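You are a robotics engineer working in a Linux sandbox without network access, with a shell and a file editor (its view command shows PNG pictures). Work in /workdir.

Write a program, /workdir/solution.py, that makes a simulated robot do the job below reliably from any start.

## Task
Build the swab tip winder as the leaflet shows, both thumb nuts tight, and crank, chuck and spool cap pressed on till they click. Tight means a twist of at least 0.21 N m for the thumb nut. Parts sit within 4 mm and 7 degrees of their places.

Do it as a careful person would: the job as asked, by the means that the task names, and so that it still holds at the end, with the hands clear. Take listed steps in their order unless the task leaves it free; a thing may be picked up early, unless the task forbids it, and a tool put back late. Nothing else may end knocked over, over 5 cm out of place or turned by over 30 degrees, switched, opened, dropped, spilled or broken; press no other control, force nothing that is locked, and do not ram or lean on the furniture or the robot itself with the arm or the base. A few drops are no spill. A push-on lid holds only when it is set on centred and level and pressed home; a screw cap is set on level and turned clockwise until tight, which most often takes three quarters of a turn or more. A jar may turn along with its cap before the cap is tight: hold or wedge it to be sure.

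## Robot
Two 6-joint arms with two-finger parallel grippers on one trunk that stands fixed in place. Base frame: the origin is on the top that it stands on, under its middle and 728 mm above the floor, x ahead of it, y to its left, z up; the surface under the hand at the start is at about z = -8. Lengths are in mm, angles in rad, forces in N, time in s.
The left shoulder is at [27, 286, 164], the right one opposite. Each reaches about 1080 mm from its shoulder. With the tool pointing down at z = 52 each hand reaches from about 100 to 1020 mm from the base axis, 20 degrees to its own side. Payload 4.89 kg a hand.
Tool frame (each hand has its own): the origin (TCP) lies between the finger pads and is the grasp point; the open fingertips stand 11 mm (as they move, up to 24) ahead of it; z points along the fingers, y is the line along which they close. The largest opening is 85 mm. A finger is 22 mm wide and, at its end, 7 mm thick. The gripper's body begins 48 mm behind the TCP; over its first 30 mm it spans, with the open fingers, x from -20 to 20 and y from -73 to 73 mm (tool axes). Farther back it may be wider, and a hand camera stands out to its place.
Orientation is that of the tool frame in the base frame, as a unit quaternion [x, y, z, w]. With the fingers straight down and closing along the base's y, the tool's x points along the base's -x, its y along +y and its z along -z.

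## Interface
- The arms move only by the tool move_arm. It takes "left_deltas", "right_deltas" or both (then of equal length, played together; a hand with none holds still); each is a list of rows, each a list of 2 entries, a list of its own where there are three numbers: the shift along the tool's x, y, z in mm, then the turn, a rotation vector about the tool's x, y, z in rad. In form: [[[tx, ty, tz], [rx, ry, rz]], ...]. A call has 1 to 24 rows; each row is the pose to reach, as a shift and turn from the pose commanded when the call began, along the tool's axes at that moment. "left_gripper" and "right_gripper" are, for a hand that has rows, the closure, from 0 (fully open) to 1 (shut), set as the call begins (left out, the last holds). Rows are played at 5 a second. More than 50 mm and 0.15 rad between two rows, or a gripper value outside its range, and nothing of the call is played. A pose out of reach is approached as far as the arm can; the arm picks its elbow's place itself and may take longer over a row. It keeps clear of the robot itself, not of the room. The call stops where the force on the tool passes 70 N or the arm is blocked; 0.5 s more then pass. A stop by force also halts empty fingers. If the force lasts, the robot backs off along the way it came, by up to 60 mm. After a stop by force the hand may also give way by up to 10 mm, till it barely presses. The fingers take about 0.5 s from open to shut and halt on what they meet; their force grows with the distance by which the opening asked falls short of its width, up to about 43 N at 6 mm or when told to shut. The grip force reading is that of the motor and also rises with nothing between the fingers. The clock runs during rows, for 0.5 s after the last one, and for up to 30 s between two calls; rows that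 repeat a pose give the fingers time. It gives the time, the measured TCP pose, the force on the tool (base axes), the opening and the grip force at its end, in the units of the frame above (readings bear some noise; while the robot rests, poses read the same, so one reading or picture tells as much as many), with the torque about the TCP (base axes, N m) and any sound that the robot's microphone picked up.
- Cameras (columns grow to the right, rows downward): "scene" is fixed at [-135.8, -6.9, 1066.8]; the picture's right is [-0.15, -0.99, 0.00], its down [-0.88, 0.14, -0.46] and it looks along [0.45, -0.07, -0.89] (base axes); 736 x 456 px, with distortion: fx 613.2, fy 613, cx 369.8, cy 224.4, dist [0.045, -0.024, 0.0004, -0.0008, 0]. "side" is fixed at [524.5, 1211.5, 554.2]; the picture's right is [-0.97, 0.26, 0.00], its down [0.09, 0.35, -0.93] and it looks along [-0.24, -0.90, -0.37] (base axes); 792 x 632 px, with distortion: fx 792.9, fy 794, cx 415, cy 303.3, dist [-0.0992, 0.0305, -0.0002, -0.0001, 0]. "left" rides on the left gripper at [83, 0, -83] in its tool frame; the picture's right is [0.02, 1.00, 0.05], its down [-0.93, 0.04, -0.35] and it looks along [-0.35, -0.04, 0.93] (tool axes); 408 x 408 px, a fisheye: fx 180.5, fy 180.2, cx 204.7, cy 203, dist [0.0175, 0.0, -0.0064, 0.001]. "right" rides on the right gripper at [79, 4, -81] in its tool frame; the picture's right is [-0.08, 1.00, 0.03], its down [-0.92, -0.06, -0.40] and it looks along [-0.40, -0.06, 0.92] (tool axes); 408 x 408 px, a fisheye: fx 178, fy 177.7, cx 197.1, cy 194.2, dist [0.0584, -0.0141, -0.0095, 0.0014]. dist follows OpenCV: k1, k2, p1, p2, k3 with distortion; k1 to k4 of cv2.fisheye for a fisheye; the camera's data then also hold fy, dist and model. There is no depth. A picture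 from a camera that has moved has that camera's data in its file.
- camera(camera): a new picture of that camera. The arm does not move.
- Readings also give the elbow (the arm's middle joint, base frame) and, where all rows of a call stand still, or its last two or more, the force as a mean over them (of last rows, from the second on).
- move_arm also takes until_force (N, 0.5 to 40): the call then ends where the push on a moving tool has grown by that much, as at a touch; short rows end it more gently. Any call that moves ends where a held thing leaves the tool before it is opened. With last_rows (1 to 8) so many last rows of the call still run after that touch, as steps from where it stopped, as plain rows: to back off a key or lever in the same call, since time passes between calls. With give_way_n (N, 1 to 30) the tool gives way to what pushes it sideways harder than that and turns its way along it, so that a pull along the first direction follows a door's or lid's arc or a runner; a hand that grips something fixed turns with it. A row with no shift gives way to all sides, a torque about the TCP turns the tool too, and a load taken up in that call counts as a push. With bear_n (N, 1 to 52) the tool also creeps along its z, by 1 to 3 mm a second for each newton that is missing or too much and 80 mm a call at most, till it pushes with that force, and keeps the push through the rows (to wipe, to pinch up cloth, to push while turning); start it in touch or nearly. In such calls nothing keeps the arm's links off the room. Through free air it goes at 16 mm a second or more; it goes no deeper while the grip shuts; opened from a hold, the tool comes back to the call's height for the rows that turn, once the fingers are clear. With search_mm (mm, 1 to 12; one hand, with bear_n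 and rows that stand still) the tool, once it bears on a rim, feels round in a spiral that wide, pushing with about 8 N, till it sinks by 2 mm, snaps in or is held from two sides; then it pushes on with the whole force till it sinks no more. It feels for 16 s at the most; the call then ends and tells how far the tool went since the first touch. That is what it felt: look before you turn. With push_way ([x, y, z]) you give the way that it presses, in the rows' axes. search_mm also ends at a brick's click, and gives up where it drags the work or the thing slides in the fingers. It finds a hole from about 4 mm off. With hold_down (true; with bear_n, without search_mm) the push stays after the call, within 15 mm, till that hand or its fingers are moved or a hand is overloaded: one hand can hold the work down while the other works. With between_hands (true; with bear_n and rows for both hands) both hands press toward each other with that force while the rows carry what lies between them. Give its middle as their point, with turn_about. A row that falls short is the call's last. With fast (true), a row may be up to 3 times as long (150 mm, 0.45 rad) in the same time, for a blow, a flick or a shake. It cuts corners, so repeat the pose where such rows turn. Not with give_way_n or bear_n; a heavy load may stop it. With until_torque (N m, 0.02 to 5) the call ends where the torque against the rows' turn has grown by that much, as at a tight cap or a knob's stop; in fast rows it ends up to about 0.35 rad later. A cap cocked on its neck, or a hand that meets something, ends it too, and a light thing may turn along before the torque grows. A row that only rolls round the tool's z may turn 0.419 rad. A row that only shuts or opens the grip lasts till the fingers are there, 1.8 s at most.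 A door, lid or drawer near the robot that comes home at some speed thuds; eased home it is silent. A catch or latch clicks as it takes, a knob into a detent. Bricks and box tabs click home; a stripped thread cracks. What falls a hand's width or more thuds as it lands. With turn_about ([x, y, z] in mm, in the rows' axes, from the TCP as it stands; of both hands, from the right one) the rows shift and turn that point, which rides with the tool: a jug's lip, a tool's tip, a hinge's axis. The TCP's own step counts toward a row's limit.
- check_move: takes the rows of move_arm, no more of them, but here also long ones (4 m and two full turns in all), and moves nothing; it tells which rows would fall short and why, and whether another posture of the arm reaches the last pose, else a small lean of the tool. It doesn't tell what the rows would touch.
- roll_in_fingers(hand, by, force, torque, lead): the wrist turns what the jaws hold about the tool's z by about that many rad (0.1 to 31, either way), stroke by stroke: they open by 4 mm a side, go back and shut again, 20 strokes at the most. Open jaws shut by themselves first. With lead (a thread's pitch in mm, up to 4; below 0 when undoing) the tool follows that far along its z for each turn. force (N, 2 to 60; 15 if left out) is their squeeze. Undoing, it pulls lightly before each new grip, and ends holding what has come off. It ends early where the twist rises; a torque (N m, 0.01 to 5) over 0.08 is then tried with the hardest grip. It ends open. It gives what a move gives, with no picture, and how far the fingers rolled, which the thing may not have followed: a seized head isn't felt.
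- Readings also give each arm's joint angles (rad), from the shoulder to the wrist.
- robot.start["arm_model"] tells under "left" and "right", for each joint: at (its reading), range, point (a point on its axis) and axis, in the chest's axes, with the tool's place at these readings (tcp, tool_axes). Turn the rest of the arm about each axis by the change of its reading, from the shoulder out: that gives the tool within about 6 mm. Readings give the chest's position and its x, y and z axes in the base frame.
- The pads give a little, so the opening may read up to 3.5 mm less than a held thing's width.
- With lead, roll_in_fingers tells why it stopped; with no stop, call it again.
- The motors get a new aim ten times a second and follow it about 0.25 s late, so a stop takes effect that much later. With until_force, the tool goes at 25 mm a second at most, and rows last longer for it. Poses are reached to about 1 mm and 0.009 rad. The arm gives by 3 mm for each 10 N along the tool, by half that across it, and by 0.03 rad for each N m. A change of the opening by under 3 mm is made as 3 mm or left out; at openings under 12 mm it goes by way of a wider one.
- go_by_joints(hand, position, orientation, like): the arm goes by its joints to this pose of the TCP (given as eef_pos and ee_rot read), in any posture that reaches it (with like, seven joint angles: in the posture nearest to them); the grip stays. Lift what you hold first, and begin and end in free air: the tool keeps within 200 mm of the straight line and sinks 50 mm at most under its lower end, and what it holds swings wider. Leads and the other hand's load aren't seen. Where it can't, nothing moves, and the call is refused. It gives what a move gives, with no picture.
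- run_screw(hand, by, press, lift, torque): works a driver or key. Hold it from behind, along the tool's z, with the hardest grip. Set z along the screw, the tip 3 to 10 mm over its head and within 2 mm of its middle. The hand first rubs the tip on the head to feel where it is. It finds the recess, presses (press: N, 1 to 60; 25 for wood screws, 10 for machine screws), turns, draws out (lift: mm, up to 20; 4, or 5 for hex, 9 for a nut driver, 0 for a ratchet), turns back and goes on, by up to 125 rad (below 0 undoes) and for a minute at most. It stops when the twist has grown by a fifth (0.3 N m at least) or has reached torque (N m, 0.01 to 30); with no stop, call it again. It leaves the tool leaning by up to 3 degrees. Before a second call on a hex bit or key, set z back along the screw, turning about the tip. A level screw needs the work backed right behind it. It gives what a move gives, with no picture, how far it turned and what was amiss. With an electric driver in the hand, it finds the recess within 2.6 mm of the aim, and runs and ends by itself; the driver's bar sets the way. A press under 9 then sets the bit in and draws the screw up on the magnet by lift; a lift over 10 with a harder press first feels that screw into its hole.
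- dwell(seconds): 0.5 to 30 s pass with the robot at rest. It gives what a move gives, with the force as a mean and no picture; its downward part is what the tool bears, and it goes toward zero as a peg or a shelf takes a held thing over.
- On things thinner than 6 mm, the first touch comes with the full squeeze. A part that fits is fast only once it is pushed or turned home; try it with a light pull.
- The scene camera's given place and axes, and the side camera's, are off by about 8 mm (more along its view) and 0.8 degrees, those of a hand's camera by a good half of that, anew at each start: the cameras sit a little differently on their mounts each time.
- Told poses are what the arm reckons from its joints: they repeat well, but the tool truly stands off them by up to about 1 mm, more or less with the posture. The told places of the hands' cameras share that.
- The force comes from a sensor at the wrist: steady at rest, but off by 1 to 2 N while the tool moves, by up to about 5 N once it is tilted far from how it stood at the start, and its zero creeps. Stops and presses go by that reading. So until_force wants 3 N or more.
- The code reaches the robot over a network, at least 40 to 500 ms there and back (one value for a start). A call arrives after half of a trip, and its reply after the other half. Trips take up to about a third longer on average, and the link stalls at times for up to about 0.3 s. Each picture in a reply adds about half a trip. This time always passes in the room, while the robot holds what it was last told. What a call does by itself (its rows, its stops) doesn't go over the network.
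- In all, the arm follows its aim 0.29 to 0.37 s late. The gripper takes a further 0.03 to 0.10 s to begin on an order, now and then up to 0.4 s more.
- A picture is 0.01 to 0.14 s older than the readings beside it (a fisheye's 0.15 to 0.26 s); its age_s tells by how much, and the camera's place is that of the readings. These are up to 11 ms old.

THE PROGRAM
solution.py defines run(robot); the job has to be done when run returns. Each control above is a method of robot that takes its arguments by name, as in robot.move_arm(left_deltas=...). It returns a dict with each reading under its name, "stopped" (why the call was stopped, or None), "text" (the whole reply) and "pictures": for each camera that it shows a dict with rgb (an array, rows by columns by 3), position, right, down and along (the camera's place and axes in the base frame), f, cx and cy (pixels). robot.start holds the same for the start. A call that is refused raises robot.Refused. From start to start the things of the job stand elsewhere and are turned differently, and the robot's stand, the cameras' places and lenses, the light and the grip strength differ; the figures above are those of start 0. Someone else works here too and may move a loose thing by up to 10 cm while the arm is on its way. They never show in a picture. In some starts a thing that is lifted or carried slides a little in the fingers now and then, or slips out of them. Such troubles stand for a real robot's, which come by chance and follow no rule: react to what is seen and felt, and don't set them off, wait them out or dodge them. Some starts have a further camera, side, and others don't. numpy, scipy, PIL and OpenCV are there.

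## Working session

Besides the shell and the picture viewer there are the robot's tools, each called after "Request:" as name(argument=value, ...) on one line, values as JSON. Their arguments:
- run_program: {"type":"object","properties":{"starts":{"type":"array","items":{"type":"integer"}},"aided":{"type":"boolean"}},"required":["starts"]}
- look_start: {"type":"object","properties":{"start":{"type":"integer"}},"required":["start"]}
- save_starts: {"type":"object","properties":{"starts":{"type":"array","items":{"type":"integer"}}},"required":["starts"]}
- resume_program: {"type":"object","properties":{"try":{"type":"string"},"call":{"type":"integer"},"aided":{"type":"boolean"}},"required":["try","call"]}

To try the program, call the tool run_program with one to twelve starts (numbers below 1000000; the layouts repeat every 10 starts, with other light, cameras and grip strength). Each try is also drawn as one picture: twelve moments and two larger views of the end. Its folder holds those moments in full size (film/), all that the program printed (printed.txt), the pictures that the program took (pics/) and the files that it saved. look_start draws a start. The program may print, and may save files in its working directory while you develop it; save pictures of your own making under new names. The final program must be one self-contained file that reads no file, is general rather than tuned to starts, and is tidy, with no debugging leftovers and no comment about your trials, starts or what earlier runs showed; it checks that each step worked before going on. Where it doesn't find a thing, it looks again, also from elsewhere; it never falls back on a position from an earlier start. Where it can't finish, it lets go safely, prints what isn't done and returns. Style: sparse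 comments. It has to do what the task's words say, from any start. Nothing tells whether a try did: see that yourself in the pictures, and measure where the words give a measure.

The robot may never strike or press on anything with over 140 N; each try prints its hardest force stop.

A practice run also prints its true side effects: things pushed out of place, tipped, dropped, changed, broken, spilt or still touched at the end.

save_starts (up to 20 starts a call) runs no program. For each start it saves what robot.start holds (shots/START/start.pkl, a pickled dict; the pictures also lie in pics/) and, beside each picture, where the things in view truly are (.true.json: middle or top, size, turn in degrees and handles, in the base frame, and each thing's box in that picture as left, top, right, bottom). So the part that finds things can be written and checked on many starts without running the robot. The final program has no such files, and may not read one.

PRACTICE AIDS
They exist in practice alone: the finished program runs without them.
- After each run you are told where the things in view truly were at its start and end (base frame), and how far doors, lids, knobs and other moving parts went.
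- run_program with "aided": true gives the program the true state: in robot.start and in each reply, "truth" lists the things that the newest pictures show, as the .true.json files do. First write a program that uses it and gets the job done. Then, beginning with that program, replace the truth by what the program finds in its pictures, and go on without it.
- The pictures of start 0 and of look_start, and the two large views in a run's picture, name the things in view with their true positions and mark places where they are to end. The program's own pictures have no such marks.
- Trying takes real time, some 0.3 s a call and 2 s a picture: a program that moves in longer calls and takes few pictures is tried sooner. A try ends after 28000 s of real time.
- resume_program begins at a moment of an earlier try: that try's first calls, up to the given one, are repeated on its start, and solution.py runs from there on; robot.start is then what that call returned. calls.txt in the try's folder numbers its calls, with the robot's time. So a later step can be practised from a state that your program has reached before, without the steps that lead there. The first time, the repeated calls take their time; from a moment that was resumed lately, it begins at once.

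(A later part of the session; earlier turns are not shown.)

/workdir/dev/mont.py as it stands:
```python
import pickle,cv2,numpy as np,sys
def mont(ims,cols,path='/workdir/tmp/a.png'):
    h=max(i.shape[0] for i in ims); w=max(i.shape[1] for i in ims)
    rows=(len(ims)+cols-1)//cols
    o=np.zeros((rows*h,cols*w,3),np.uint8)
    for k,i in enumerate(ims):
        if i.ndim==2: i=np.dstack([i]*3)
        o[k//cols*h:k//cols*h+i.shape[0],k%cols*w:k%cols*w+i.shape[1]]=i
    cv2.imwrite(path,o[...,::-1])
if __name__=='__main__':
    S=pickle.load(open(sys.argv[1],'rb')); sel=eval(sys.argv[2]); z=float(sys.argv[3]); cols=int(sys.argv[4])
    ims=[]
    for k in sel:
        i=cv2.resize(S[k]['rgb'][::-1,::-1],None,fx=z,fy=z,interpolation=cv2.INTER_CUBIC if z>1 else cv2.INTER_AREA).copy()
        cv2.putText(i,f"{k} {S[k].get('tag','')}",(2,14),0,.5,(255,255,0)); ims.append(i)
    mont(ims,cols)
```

```bash
cd /workdir/dev; cat src/d_view.py src/e_rig.py
```

```text
# ---------------------------------------------------------------- pictures

def hand_blocks(width):
    """Corners of the convex blocks that make up the gripper, in the tool frame."""
    tip, y = tip_reach(width), width / 2
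    outlines = [(11.0, [(y, tip), (y + 7.5, tip), (y + 14, tip - 38), (y, tip - 38)]),
                (14.0, [(y + 1, tip - 37), (y + 16, tip - 37), (y + 32, tip - 49), (y + 30, tip - 57), (y + 3, tip - 51)]),
                (20.0, [(y + 1, tip - 43), (y + 30, tip - 54), (min(74, y + 54), -74), (66, -95), (8, -85)])]
    blocks = [[(sx * x, sy * a, b) for a, b in outline for sx in (-1, 1)] for x, outline in outlines for sy in (-1, 1)]
    palm = list(itertools.product((-20, 20), (-38, 38), [-60])) + list(itertools.product((-38, 38), (-42, 42), [-72, -140]))
    return [np.array(b, float) for b in blocks + [palm]]


def wire(corners, count):
    a, b = np.triu_indices(len(corners), 1)
    return np.linspace(corners[a], corners[b], count).reshape(-1, 3)


class Mount:
    """Where a hand camera is told to sit on the tool, and the measured correction to that."""

    def __init__(self, told):
        self.told, self.count, self.fix = told, 1, np.eye(4)

    def note(self, told):
        self.count += 1
        change = inv(self.told) @ told
        self.told = self.told @ pose(change[:3, 3] / self.count, rotvec(change) / self.count)


def camera_frame(picture):
    return frame(picture["position"], picture["right"], picture["along"])


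class View:
    """One picture of a hand's fisheye camera."""

    def __init__(self, picture, hand, mount, width):
        self.hand, self.mount, self.rgb = hand, mount, np.ascontiguousarray(picture["rgb"], np.uint8)
        self.told = camera_frame(picture)
        self.tool = self.told @ inv(mount.told)
        self.focal = np.array([picture["f"], picture.get("fy", picture["f"])])
        self.centre = np.array([picture["cx"], picture["cy"]])
        self.dist = picture["dist"]
        self.image = cv2.GaussianBlur(self.rgb.astype(np.float32), (0, 0), 0.7)
        rows, columns = self.rgb.shape[:2]
        self.free = np.zeros((rows, columns), np.float32)
        cv2.circle(self.free, tuple(int(c) for c in self.centre), min(rows, columns) // 2 - 5, 1, -1)
        self.free[[0, 1, 2, -3, -2, -1]] = self.free[:, [0, 1, 2, -3, -2, -1]] = 0
        for block in hand_blocks(width):
            self.cover(apply(self.tool, wire(block, 5)))

    @property
    def frame(self):
        return self.told @ self.mount.fix

    @property
    def eye(self):
        return self.frame[:3, 3]

    def project(self, points, nudge=np.eye(4)):
        P = apply(inv(self.frame @ nudge), points)
        r = np.hypot(P[..., 0], P[..., 1]) + 1e-9
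        off = np.minimum(np.arctan2(r, P[..., 2]), 1.45)
        bent = off * np.polyval([*self.dist[3::-1], 1], off * off)
        return P[..., :2] * (bent / r)[..., None] * self.focal + self.centre

    def cover(self, points):
        """Marks the picture as hidden behind a convex body."""
        outline = cv2.convexHull(self.project(points).round().astype(np.int32))
        cv2.fillConvexPoly(self.free, outline, 0)
        cv2.polylines(self.free, [outline], True, 0, 5)


def sample(image, pixels, how=cv2.INTER_LINEAR):
    flat = np.ascontiguousarray(pixels.reshape(-1, pixels.shape[-2], 2), np.float32)
    return cv2.remap(image, flat, None, how).reshape(pixels.shape[:-1] + image.shape[2:])


def match_edges(view, points, tangents, reach):
    """Looks across each projected edge point for the colour step; gives pixels, normals, offsets and weights."""
    pixels = view.project(points)
    along = unit(view.project(points + 0.3 * tangents) - pixels)
    across = np.column_stack([-along[:, 1], along[:, 0]])
    steps = np.arange(-reach - 1, reach + 1.01, 0.25)
    profile = sample(view.image, pixels[:, None] + steps[:, None] * across[:, None], cv2.INTER_CUBIC)
    slope, steps = norm(profile[:, 6:] - profile[:, :-6]), steps[4:-4]
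    before, at, after = slope[:, :-2], slope[:, 1:-1], slope[:, 2:]
    score = (at > before) * (at >= after) * at * np.exp(-0.5 * (steps / reach) ** 2)
    best = np.arange(len(points)), score.argmax(1)
    bend = np.maximum(2 * at[best] - before[best] - after[best], 1e-3)
    offset = steps[best[1]] + 0.125 * np.clip((after[best] - before[best]) / bend, -1, 1)
    free = sample(view.free, pixels) > 0.99
    return pixels, across, offset, np.clip((score[best] - 4) / 22, 0, 1) * free, free


def scaled(T, scale):
    return T @ np.diag([scale, scale, scale, 1])


def fit_edges(views, shape, T, scale, slack, reaches=(5, 3.5, 2.5, 2, 1.5), mount=None, axes=np.eye(3)):
    """Refines a pose by its edges; slack gives the leeway of shift, turn (both along axes) and relative size.

    With a mount, the camera's place on the tool is refined too. Returns pose, scale and the share of edges found.
    """
    slack = np.array([*slack] + ([5, 5, 5, 0.015, 0.015, 0.015] if mount else []))
    used = np.flatnonzero(slack)
    total, share = np.zeros(len(used)), 0.0

    def stepped(x):
        step = np.zeros(13)
        step[used] = x * slack[used]
        middle, size = apply(T, scale * shape.middle), scale * (1 + step[6])
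        moved = pose(axes @ step[:3]) @ turned(T, axes @ step[3:6], middle) @ pose((scale - size) * shape.middle)
        return moved, size, pose(step[7:10], step[10:])

    for reach in reaches:
        rows, wanted = [], 1e-9
        trials = [stepped(1e-3 * e) for e in np.eye(len(used))]
        for view in views:
            points, tangents, trust = shape.edges(apply(inv(scaled(T, scale)), view.eye))
            pixels, across, offset, weight, free = match_edges(view, apply(T, scale * points), tangents @ T[:3, :3].T, reach)
            slopes = [1e3 * np.sum((view.project(apply(M, s * points), nudge) - pixels) * across, 1) for M, s, nudge in trials]
            rows.append(np.column_stack([offset, weight * trust, *slopes]))
            wanted += trust @ free
        rows = np.concatenate(rows)
        offset, weight, J = rows[:, 0], rows[:, 1], rows[:, 2:]
        x = np.zeros(len(used))
        for width in np.geomspace(reach, max(reach / 3.5, 0.6), 6):
            w = weight / (1 + ((offset - J @ x) / width) ** 2) ** 2
            x = np.linalg.solve(J.T @ (J * w[:, None]) + np.eye(len(x)), J.T @ (w * offset) - total)
        total += x
        T, scale, nudge = stepped(x)
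        if mount:
            mount.fix = mount.fix @ nudge
        share = weight @ np.exp(-0.5 * ((offset - J @ x) / 0.7) ** 2) / wanted
    return T, scale, share


# ---------------------------------------------------------------- keeping clear

def beads(a, b, radius, count):
    centres = np.moveaxis(np.linspace(a, b, count), 0, -2)
    return np.concatenate([centres, np.full(centres.shape[:-1] + (1,), radius)], -1)


def arm_balls(hand, Q, width=85.0):
    """Balls (x, y, z, radius) round the upper arm, forearm, wrist and hand, with the robot's own margins."""
    side, elbow, wrist, out, x, z, tcp = chain(Q)
    y, tip = np.cross(z, x), tcp + (tip_reach(width) - 6) * z
    knuckle, finger = (min(57, 40 + width / 4)) * y, (width / 2 + 5) * y
    groups = [[beads(ARM_ROOT + 70 * side, ARM_ROOT + 146 * side, 79, 3),
               beads(ARM_ROOT + 138 * side, elbow + 138 * side, 56, 10),
               beads(elbow + 27 * side, elbow + 147 * side, 85, 3)],
              [beads(elbow + 7 * side, wrist + 7 * side, 48, 9)],
              [beads(wrist - 11 * side, wrist + 127 * side, 53, 4),
               beads(wrist + 134 * side, wrist + 134 * side + 111 * out, 47, 4)],
              [beads(tcp - 262 * z, tcp - 110 * z, 46, 6),
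               beads(tcp - 100 * z + 60 * x, tcp - 94 * z + 87 * x, 18, 2),
               beads(tcp - 100 * z - 27 * x, tcp - 81 * z - 25 * x, 33, 2),
               beads(tcp - 52 * z - knuckle, tcp - 52 * z + knuckle, 25, 5),
               beads(tip - finger, tip + finger, 10, 2)]]
    return [np.concatenate(g, 1) * np.append(MIRROR[hand], 1) for g in groups]


TRUNK = np.concatenate([beads((60, y, 23), (60, y, 23), 102, 1) for y in (-420, 420)]
                       + [beads((60, y, 64), (60, y, 195), 74, 5) for y in (-420, 420)]
                       + [beads((0, 0, 0), (0, 0, 35), 54, 2), beads((48, 0, 85), (-110, 0, 85), 20, 8),
                          beads((-20, 0, 100), (-160, 0, 750), 29, 26), beads((-110, -40, 860), (-110, 40, 860), 90, 2)])


def ball_gap(moving, fixed):
    gaps = cdist(moving[..., :3].reshape(-1, 3), fixed[:, :3]) - fixed[:, 3]
    return (gaps.min(1).reshape(moving.shape[:2]) - moving[..., 3]).min(1)


@lru_cache(maxsize=None)
def hand_points(width):
    """Points all over the fingers, the camera and the box opposite to it, in the tool frame."""
    blocks = hand_blocks(width)
    boxes = [np.array(list(itertools.product(*sides)), float)
             for sides in (((64, 104), (-22, 22), (-112, -74)), ((-58, -30), (-24, 24), (-120, -76)))]
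    points = np.concatenate([wire(b, 9 if k < 2 else 4) for k, b in enumerate(blocks + boxes)])
    return np.unique(points.round(), axis=0)


class Relief:
    """Height map of whatever stands on the table."""
    LOW, CELL, SIZE = np.array([-250.0, -800]), 2.0, (520, 800)

    def __init__(self, heights):
        self.heights, self.grown = heights, {}

    @classmethod
    def cells(cls, points):
        index = np.clip(((points[..., :2] - cls.LOW) / cls.CELL).round().astype(int), 0, np.subtract(cls.SIZE, 1))
        return index[..., 0], index[..., 1]

    @classmethod
    def grid(cls, z=0.0):
        x, y = np.indices(cls.SIZE) * cls.CELL + cls.LOW[:, None, None]
        return np.stack([x, y, z + 0 * x], -1)

    def plus(self, clouds):
        heights = np.full(self.SIZE, -99, np.float32)
        for points in clouds:
            np.maximum.at(heights, self.cells(points), points[:, 2].astype(np.float32))
        return Relief(np.maximum(self.heights, cv2.morphologyEx(heights, cv2.MORPH_CLOSE, np.ones((3, 3)))))

    def at(self, points, margin=0):
        if margin not in self.grown:
            size = 2 * int(margin / self.CELL) + 1
            self.grown[margin] = cv2.dilate(self.heights, cv2.getStructuringElement(cv2.MORPH_ELLIPSE, (size, size)))
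        return self.grown[margin][self.cells(np.asarray(points))]

    def gap(self, points, margin=0):
        return (points[..., 2] - self.at(points, margin)).min(-1)


# ---------------------------------------------------------------- the robot

class Rig:
    """Readings, pictures and collision-free moves."""

    def __init__(self, robot):
        self.robot, self.now = robot, dict(robot.start)
        self.mounts = {h: Mount(inv(self.tool(h)) @ camera_frame(robot.start["pictures"][h])) for h in HANDS}
        self.bench = None
        self.random = np.random.default_rng(0)

    def tool(self, hand):
        return pose(self.now[hand + "_eef_pos"], Rotation.from_quat(self.now[hand + "_ee_rot"]).as_rotvec())

    def joints(self, hand):
        return np.delete(self.now[hand + "_joint angles"], 2)

    def width(self, hand):
        return float(np.clip(self.now[hand + "_grip_width"], 0, 85))

    def force(self, hand):
        return np.array(self.now[hand + "_force"])

    def call(self, name, **arguments):
        try:
            reply = getattr(self.robot, name)(**arguments)
        except self.robot.Refused as refusal:
            raise Failed(f"{name} was refused: {refusal}") from refusal
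        self.now.update(reply)
        return reply

    def look(self, hand):
        picture = self.call("camera", camera=hand)["pictures"][hand]
        self.mounts[hand].note(inv(self.tool(hand)) @ camera_frame(picture))
        view = View(picture, hand, self.mounts[hand], self.width(hand))
        balls = [TRUNK, self.balls(OTHER[hand]), arm_balls(hand, self.joints(hand))[0][0]]
        for *centre, radius in np.concatenate(balls):
            sight = centre - view.eye
            if angle(sight, view.frame[:3, 2]) < 1.15 + np.arctan2(radius, norm(sight)):
                size = np.tan(np.arcsin(min(0.9, 0.88 * radius / norm(sight)))) * norm(sight)
                view.cover(apply(frame(centre, (0.3, 0.5, 0.8), sight), ring(size, 0, 16)[0]))
        return view

    def balls(self, hand, q=None):
        return np.concatenate(arm_balls(hand, self.joints(hand) if q is None else q), 1)[0]

    @staticmethod
    def rows(start, poses):
        return [[D[:3, 3].tolist(), rotvec(D).tolist()] for D in inv(start) @ np.array(poses)]

    def play(self, hand, poses, width=None, **options):
        start = self.tool(hand)
        if width is not None:
            options[hand + "_gripper"] = float(np.clip(1 - width / 85, 0, 1))
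        for k in range(0, len(poses), 22):
            reply = self.call("move_arm", **{hand + "_deltas": self.rows(start, poses[k:k + 22])}, **options)
            start = poses[k:k + 22][-1]
            if reply["stopped"] or "out of reach" in reply["text"]:
                break
        return reply

    def line(self, hand, goal, step=45.0, hold=1, **options):
        return self.play(hand, between(self.tool(hand), goal, step) + [goal] * hold, **options)

    def settle(self, hand, goal, within=0.2):
        for _ in range(4):
            off = inv(self.tool(hand)) @ goal
            if norm(off[:3, 3]) < within and norm(rotvec(off)) < 0.02 * within:
                break
            self.line(hand, goal)

    def grip(self, hand, width):
        return self.play(hand, [self.tool(hand)] * 2, width=width)

    def room_gap(self, balls):
        """Distance from the walls, the shelves and the leaflet's corner behind the board."""
        if self.bench is None:
            return np.full(balls.shape[:-1], np.inf)
        x, y, z = np.moveaxis(apply(inv(self.bench), balls[..., :3]), -1, 0)
        leaflet = np.maximum(0.9 * (205 - y) + 0.42 * z, np.maximum(130 - x, z - 250))
        clutter = np.maximum(225 - y, z - 110)
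        shelves = np.maximum(200 - y, 640 - z)
        return np.minimum.reduce([605 - x, 420 - y, leaflet, clutter, shelves, 700 - balls[..., 1], balls[..., 0] + 330]) \
            - 0.85 * balls[..., 3]

    def arm_gap(self, hand, Q, other=None, width=85.0):
        """Least clearance of the arm from the robot and the room, for rows of joint angles."""
        upper, fore, wrist, tool = arm_balls(hand, Q, width)
        whole = np.concatenate([upper, fore, wrist, tool], 1)
        own, outer = np.concatenate([upper, fore[:, :-1]], 1)[:, :, None], tool[:, None, 1:]
        gaps = [self.room_gap(whole).min(1), ball_gap(whole[:, 6:], TRUNK),
                (norm(own[..., :3] - outer[..., :3]) - own[..., 3] - outer[..., 3]).min((1, 2)),
                (wrist[..., 2] - 130).min(1)]
        if other is not None:
            gaps.append(ball_gap(whole, other))
        return np.min(gaps, 0)

    def route(self, hand, start, goal, cargo, relief, tries=0):
        """Tool poses along a clear way between two sets of joint angles, or None."""
        other, width = self.balls(OTHER[hand]), self.width(hand)
        needed = min(8.0, self.arm_gap(hand, [start, goal], other, width).min() - 1)

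        def leg(a, b):
            Q = np.linspace(a, b, 2 + int(np.abs(b - a).max() / 0.025))
            if self.arm_gap(hand, Q[::2], other, width).min() < needed:
                return None
            poses = [tool_pose(hand, q) for q in Q]
            return poses if relief.gap(np.concatenate([apply(T, cargo) for T in poses]), 16) > 10 else None

        direct = leg(start, goal)
        if direct:
            return thin(direct)
        for k in range(tries):
            via = (start + goal) / 2 + self.random.normal(size=6) * (0.15 + 0.7 * k / tries) * [1, 0.7, 1, 0, 0, 0.5]
            via[3] += (via - (start + goal) / 2)[1:3].sum()
            via = np.clip(via, JOINT_LOW + 0.1, JOINT_HIGH - 0.1)
            first = leg(start, via)
            second = first and leg(via, goal)
            if second:
                return thin(first) + first[-1:] + thin(second)
        return None

    def travel(self, hand, goal, relief, load=(), width=None):
        """Goes up, across and down to the goal, with the hand and its load clear of everything."""
        start = self.tool(hand)
        widths = {round(self.width(hand)), round(self.width(hand) if width is None else width)}
        cargo = np.concatenate([hand_points(w)[::2] for w in widths] + [np.reshape(load, (-1, 3))])
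        for extra, tries in ((0, 0), (25, 0), (50, 0), (90, 0), (140, 0), (40, 80), (120, 200), (0, 200)):
            ends = []
            for T in (start, goal):
                points = apply(T, cargo)
                ends.append(raised(T, max(0, 14 - relief.gap(points, 16), 30 + extra - points[:, 2].min())))
            joints = [joints_for(hand, T) for T in ends]
            if any(q is None for q in joints):
                continue
            across = self.route(hand, *joints, cargo, relief, tries)
            if not across:
                continue
            up = between(start, ends[0]) + ends[:1] if ends[0][2, 3] > start[2, 3] else []
            down = ends[1:] + between(ends[1], goal) if ends[1][2, 3] > goal[2, 3] else []
            reply = self.play(hand, up + across + down + [goal], width=width)
            if reply["stopped"] or norm(self.tool(hand)[:3, 3] - goal[:3, 3]) > 6:
                raise Failed(f"the {hand} hand did not get through")
            return
        raise Failed(f"no clear way for the {hand} hand")


def thin(poses):
    """Keeps as few poses of a dense path as the rows of a move allow."""
    kept = poses[:1]
    for T, following in zip(poses[1:], poses[2:]):
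        D = inv(kept[-1]) @ following
        if norm(D[:3, 3]) > 46 or np.trace(D) < 2 + 2 * np.cos(0.135):
            kept.append(T)
    return kept[1:] + poses[-1:]
```

```bash
cd /workdir/dev; cat src/f_bench.py dbg.py e5.py off.py sub.py; ls ../runs
```

```text
# ---------------------------------------------------------------- the bench

PARKS = [np.array([q0, q1, q2, q1 + q2, PI / 2, 0.0]) for q0, q1, q2 in
         ((0.15, -0.35, 1.75), (-0.15, -0.45, 1.7), (-0.5, -0.4, 1.7), (0.1, -0.45, 1.1), (0.7, -0.2, 0.6), (1.3, -0.08, 0.4),
          (1.9, -0.05, 0.35), (-0.6, -0.2, 0.45), (2.4, -0.05, 0.35), (-1.2, -0.25, 0.4))]


class Bench:
    """What is known of the plate, the board and the parts."""

    def __init__(self, rig):
        self.rig, self.scale = rig, 1.0
        self.plates = {}
        self.ground = Relief(np.full(Relief.SIZE, 85, np.float32))

    def spot_plate(self, view):
        """Finds the green plate in one picture; gives pose, scale and the share of its edges found."""
        grid = Relief.grid(22.0)
        pixels = view.project(grid)
        r, g, b = np.moveaxis(np.log(sample(view.image, pixels) + 8), -1, 0)
        seen = sample(view.free, pixels) > 0.5
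        green = g - 0.9 * r - 0.1 * b
        outlines = []
        for lead in (0.08, 0.13, 0.2, 0.3, 0.42):
            mask = ndimage.binary_opening(seen & (green > np.median(green[seen]) + lead), iterations=3)
            outlines += cv2.findContours(mask.astype(np.uint8), cv2.RETR_EXTERNAL, cv2.CHAIN_APPROX_NONE)[0]
        best = None, 1.0, 0.0
        for outline in outlines:
            centre, size, turn = cv2.minAreaRect(grid[outline[:, 0, 1], outline[:, 0, 0], :2].astype(np.float32))
            if 180 < max(size) < 290 and 90 < min(size) < 175:
                for flip in (0, PI):
                    T = pose((*centre, 22), (0, 0, np.radians(turn) + (size[1] > size[0]) * PI / 2 + flip))
                    found = fit_edges([view], PLATE, T, max(size) / 243, (9, 9, 0, 0, 0, 0.1, 0.06))
                    best = max(best, found, key=lambda f: f[2])
        return best

    def find_plate(self):
        rig = self.rig
        for hand in HANDS:
            rig.line(hand, raised(rig.tool(hand), max(0, 340 - rig.tool(hand)[2, 3])), hold=0)
            rig.line(hand, downward(MIRROR[hand] * (340, -270, 340), 0))
        for hand, x, y in (("left", 320, 60), ("right", 320, -60), ("left", 380, 130), ("right", 380, -130), ("left", 250, 0)):
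            home = rig.tool(hand)
            rig.line(hand, downward((x, y, 220), 0), hold=2)
            T, self.scale, share = self.spot_plate(rig.look(hand))
            if share > 0.5:
                rig.bench = T
                return
            rig.line(hand, home)
        raise Failed("the winder's base was not found")

    def make_way(self, hand, poses, width=85.0):
        """Parks the other arm so that this one can take all the poses."""
        rig, other = self.rig, OTHER[hand]
        Q = [joints_for(hand, T) for T in poses]
        if rig.arm_gap(hand, Q, rig.balls(other), width).min() >= min(20, rig.arm_gap(hand, Q, None, width).min()):
            return
        parks = [q for q in PARKS if rig.arm_gap(other, q, rig.balls(hand))[0] > 0]
        best = max(parks, key=lambda q: min(20, rig.arm_gap(hand, Q, rig.balls(other, q), width).min()))
        rig.travel(other, tool_pose(other, best), self.ground)

    def aim(self, hand, target, distance, yaw, elevation, lean):
        """Tool pose that has the camera look along yaw at the target."""
        eye = target + distance * (np.sin(elevation) * EZ - np.cos(elevation) * level(yaw))
        return downward(eye, yaw, lean) @ pose(-self.rig.mounts[hand].told[:3, 3])

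    def calibrate(self, hand):
        """Measures the plate and the hand camera's true place together, from all round the plate."""
        rig, views = self.rig, []
        middle = rig.bench[:3, 3]
        outward = heading(middle - ARM_ROOT * MIRROR[hand])
        for turn, distance, elevation, lean in ((-2.3, 200, 1.45, 0), (-1.5, 215, 1.75, -0.3), (-0.9, 165, 1.05, 0.55),
                                                (0, 150, 1.3, 0.55), (0, 190, 1.5, 0), (0.9, 165, 1.05, 0.55),
                                                (1.5, 190, 1.45, 0), (2.3, 200, 1.2, 0.25)):
            T = self.aim(hand, middle, distance, outward - turn * MIRROR[hand][1], elevation, lean)
            T = raised(T, max(0, 15 - self.ground.gap(apply(T, hand_points(85)))))
            q = joints_for(hand, T)
            if q is not None and rig.arm_gap(hand, q)[0] > 8:
                self.make_way(hand, [T])
                rig.travel(hand, T, self.ground)
                views.append(rig.look(hand))
        T, scale, _ = fit_edges(views, PLATE, rig.bench, self.scale, (9, 9, 12, 0, 0, 0.1, 0.06), (12, 9, 6), rig.mounts[hand])
        T, scale, share = fit_edges(views, PLATE, T, scale, (9, 9, 12, 0.01, 0.01, 0.1, 0.06), (4, 3, 2, 1.5, 1.5), rig.mounts[hand])
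        if share < 0.5:
            raise Failed(f"the {hand} camera could not be calibrated on the base")
        self.plates[hand], self.scale, rig.bench = T, scale, T
        return views, share


import pickle, time
_SHOTS = []
_call = Rig.call
VERBOSE = [False]
def _logged(self, name, **a):
    o = _call(self, name, **a)
    self.ncall = getattr(self, 'ncall', 0) + 1
    extra = [l for l in o['text'].split('\n') if not l.startswith(('time_s', 'left_', 'right_', 'chest', 'left joints', 'right joints', 'every row', 'pictures', 'head pan', 'taken'))]
    if extra or o['stopped']: print(f"   #{self.ncall} t={self.now['time_s']} {name}", {k: v for k, v in a.items() if 'deltas' not in k}, extra)
    if name == 'camera':
        h = a['camera']; p = dict(o['pictures'][h])
        p.update(hand=h, truth=o.get('truth'), tag=f"#{self.ncall} " + getattr(self, 'tag', ''), now={k: v for k, v in self.now.items() if k.startswith(('left_', 'right_'))}, bench=self.bench)
        if h in HANDS: p.update(told=self.mounts[h].told, fix=self.mounts[h].fix)
        _SHOTS.append(p)
    return o
Rig.call = _logged
def dump(**extra):
    pickle.dump(_SHOTS, open('shots.pkl', 'wb')); pickle.dump(extra, open('extra.pkl', 'wb'))
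np.set_printoptions(precision=2, suppress=True, linewidth=160)
def run(robot):
    rig=Rig(robot); b=Bench(rig)
    try:
        b.find_plate(); print(rig.bench[:3,3],b.scale)
        for h in HANDS:
            rig.tag='cal'; t=time.process_time()
            v,share=b.calibrate(h); T=b.plates[h]
            print(h,len(v),round(share,2),T[:3,3],np.degrees(rotvec(T)),round(b.scale,4),rig.mounts[h].fix[:3,3],np.degrees(rotvec(rig.mounts[h].fix)),time.process_time()-t,rig.now['time_s'])
            print('   per view',[ (fit_edges([w],PLATE,T,b.scale,(3,3,3,0,0,0,0),(2,1.5))[0]-T)[:3,3].round(1).tolist() for w in v])
        rig.tag='survey'
        for h,spots in (('right',[(200,0),(400,-100),(330,-260),(330,-420),(150,-170),(140,190),(220,320)]),('left',[(330,420),(330,260),(400,100),(150,170),(140,-190),(220,-320)])):
            for x,y in spots:
                C=[]
                for yaw in np.arange(-PI,PI,.3):
                    T=b.aim(h,np.array([x,y,0.]),235,yaw,PI/2,-.2); q=joints_for(h,T)
                    if q is not None and rig.arm_gap(h,q)[0]>12 and max(rig.arm_gap(h,q,rig.balls(OTHER[h],p))[0] for p in PARKS[:7])>12: C.append((np.abs(q-rig.joints(h)).max(),T))
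                if not C: print('no view',h,x,y); continue
                T=min(C,key=lambda c:c[0])[1]
                try:
                    b.make_way(h,[T]); rig.travel(h,T,b.ground); rig.look(h)
                except Failed as e: print(e,x,y)
            rig.travel(h,tool_pose(h,PARKS[0]),b.ground)
        things={}
        for s in _SHOTS:
            for t in s['truth']:
                if max(t.get('size',[999]))<215: things[(t['name'],tuple(np.round(np.array(t['centre'])/10)))]=t
        for t in sorted(things.values(),key=lambda t:t['centre'][1]):
            c=np.array(t['centre']); rig.tag=t['name']; best=[]
            for h in HANDS:
                C=[]
                for yaw in np.arange(-PI,PI,.4):
                  for d,el,lean in ((150,.75,.8),(135,1.05,.7),(150,1.2,.4),(190,1.2,0)):
                    T=b.aim(h,c,d,yaw,el,lean); T=raised(T,max(0,15-b.ground.gap(apply(T,hand_points(85))))); q=joints_for(h,T)
                    if q is not None and rig.arm_gap(h,q)[0]>12 and max(rig.arm_gap(h,q,rig.balls(OTHER[h],p))[0] for p in PARKS[:7])>12: C.append((q[5],h,T)); break
                if len(C)>len(best): best=sorted(C,key=lambda c:c[0])
            if not best: print('no view',t); continue
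            C=[best[int(k*(len(best)-1))] for k in (.1,.5,.9)]; h=C[0][1]
            try:
                b.make_way(h,[c[2] for c in C])
                for _,h,T in C: rig.travel(h,T,b.ground); rig.look(h)
            except Failed as e: print(e,t)
    finally:
        dump(plates=b.plates,scale=b.scale,fix={h:rig.mounts[h].fix for h in HANDS})
import glob,pickle,sys,time
for f in sorted(glob.glob('/workdir/dev/src/[a-z]_*.py')): exec(compile(open(f).read(),f,'exec'))
from mont import mont
np.set_printoptions(precision=2, suppress=True, linewidth=160)
class Fake:
    class Refused(Exception): pass
    def __init__(s,S): s.start=pickle.load(open('/workdir/shots/0/start.pkl','rb'))
    def camera(s,camera): return dict(s.cur['now'],pictures={camera:s.cur},text='',stopped=None)
def load(run,sel=None):
    d=glob.glob(f'/workdir/runs/{run[0]:03d}_start{run[1]}' if isinstance(run,tuple) else f'/workdir/runs/{run:03d}_*')[0]
    S=pickle.load(open(d+'/shots.pkl','rb')); X=pickle.load(open(d+'/extra.pkl','rb'))
    fk=Fake(S); rig=Rig(fk); V=[]
    for h in HANDS:
        ss=[s for s in S if s['hand']==h]
        if ss: rig.mounts[h].told=ss[-1]['told']; rig.mounts[h].count=10**6; rig.mounts[h].fix=ss[-1]['fix']
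    for k,s in enumerate(S):
        if s['hand'] not in HANDS or (sel and not sel(k,s)): continue
        fk.cur=s; v=rig.look(s['hand']); v.tag=s['tag']; v.truth=s['truth']; v.k=k; v.now=s['now']; V.append(v)
    rig.bench=S[-1]['bench']
    return rig,V,X
def crop(v,c,half,n=300,pts=None,gamma=.75,text=None):
    c=np.asarray(c,float); a=unit(c-v.eye); r=unit(np.cross(a,EZ)); d=np.cross(a,r)
    u,w=np.meshgrid(np.linspace(-half,half,n),np.linspace(-half,half,n))
    i=sample(v.rgb,v.project(c+u[...,None]*r+w[...,None]*d),cv2.INTER_CUBIC)
    i=(255*(i/255)**gamma).astype(np.uint8)
    if pts is not None and len(pts):
        fr=sample(v.free,v.project(pts))>.99
        q=pts-v.eye; q=q/(q@a)[:,None]*norm(c-v.eye)
        for x,y,f in zip((q@r/half+1)/2*(n-1),(q@d/half+1)/2*(n-1),fr): cv2.circle(i,(int(x*16),int(y*16)),11,(0,255,0) if f else (255,0,255),-1,cv2.LINE_AA,4)
    if text: cv2.putText(i,text,(2,12),0,.42,(0,0,0),3); cv2.putText(i,text,(2,12),0,.42,(255,255,0))
    return i
def over(v,shape,T,s,n=300,text=None,half=None):
    M=scaled(T,s)
    return crop(v,apply(M,shape.middle),half or norm(shape.hull-shape.middle).max()+6,n,apply(M,shape.edges(apply(inv(M),v.eye))[0]),text=text)
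def full(v,z=1.0,mask=True):
    i=v.rgb.copy()
    if mask: i[cv2.morphologyEx(v.free,cv2.MORPH_GRADIENT,np.ones((2,2)))>0]=(255,0,0)
    i=cv2.resize(i[::-1,::-1],None,fx=z,fy=z,interpolation=cv2.INTER_CUBIC if z>1 else cv2.INTER_AREA).copy(); cv2.putText(i,f'{v.k} {v.tag}',(2,12),0,.42,(255,255,0)); return i
import json
def truth_of(st):
    out={}
    for i in (st%10,st%10+10):
        for f in glob.glob(f'/workdir/shots/{i}/pics/*.true.json'):
            for t in json.load(open(f))['things']:
                if max(t.get('size',[999]))<215: out[(t['name'],tuple(t['centre']))]=t
    return list(out.values())
def sub(f,a,b,n=1):
    s=open(f).read(); assert s.count(a)>=1,(f,a); assert n==0 or s.count(a)==n,(f,a,s.count(a)); open(f,'w').write(s.replace(a,b))
002_start8
003_start2
004_start2
005_start0
006_start8
007_start7
008_start1
008_start7
008_start8
008_start9
```

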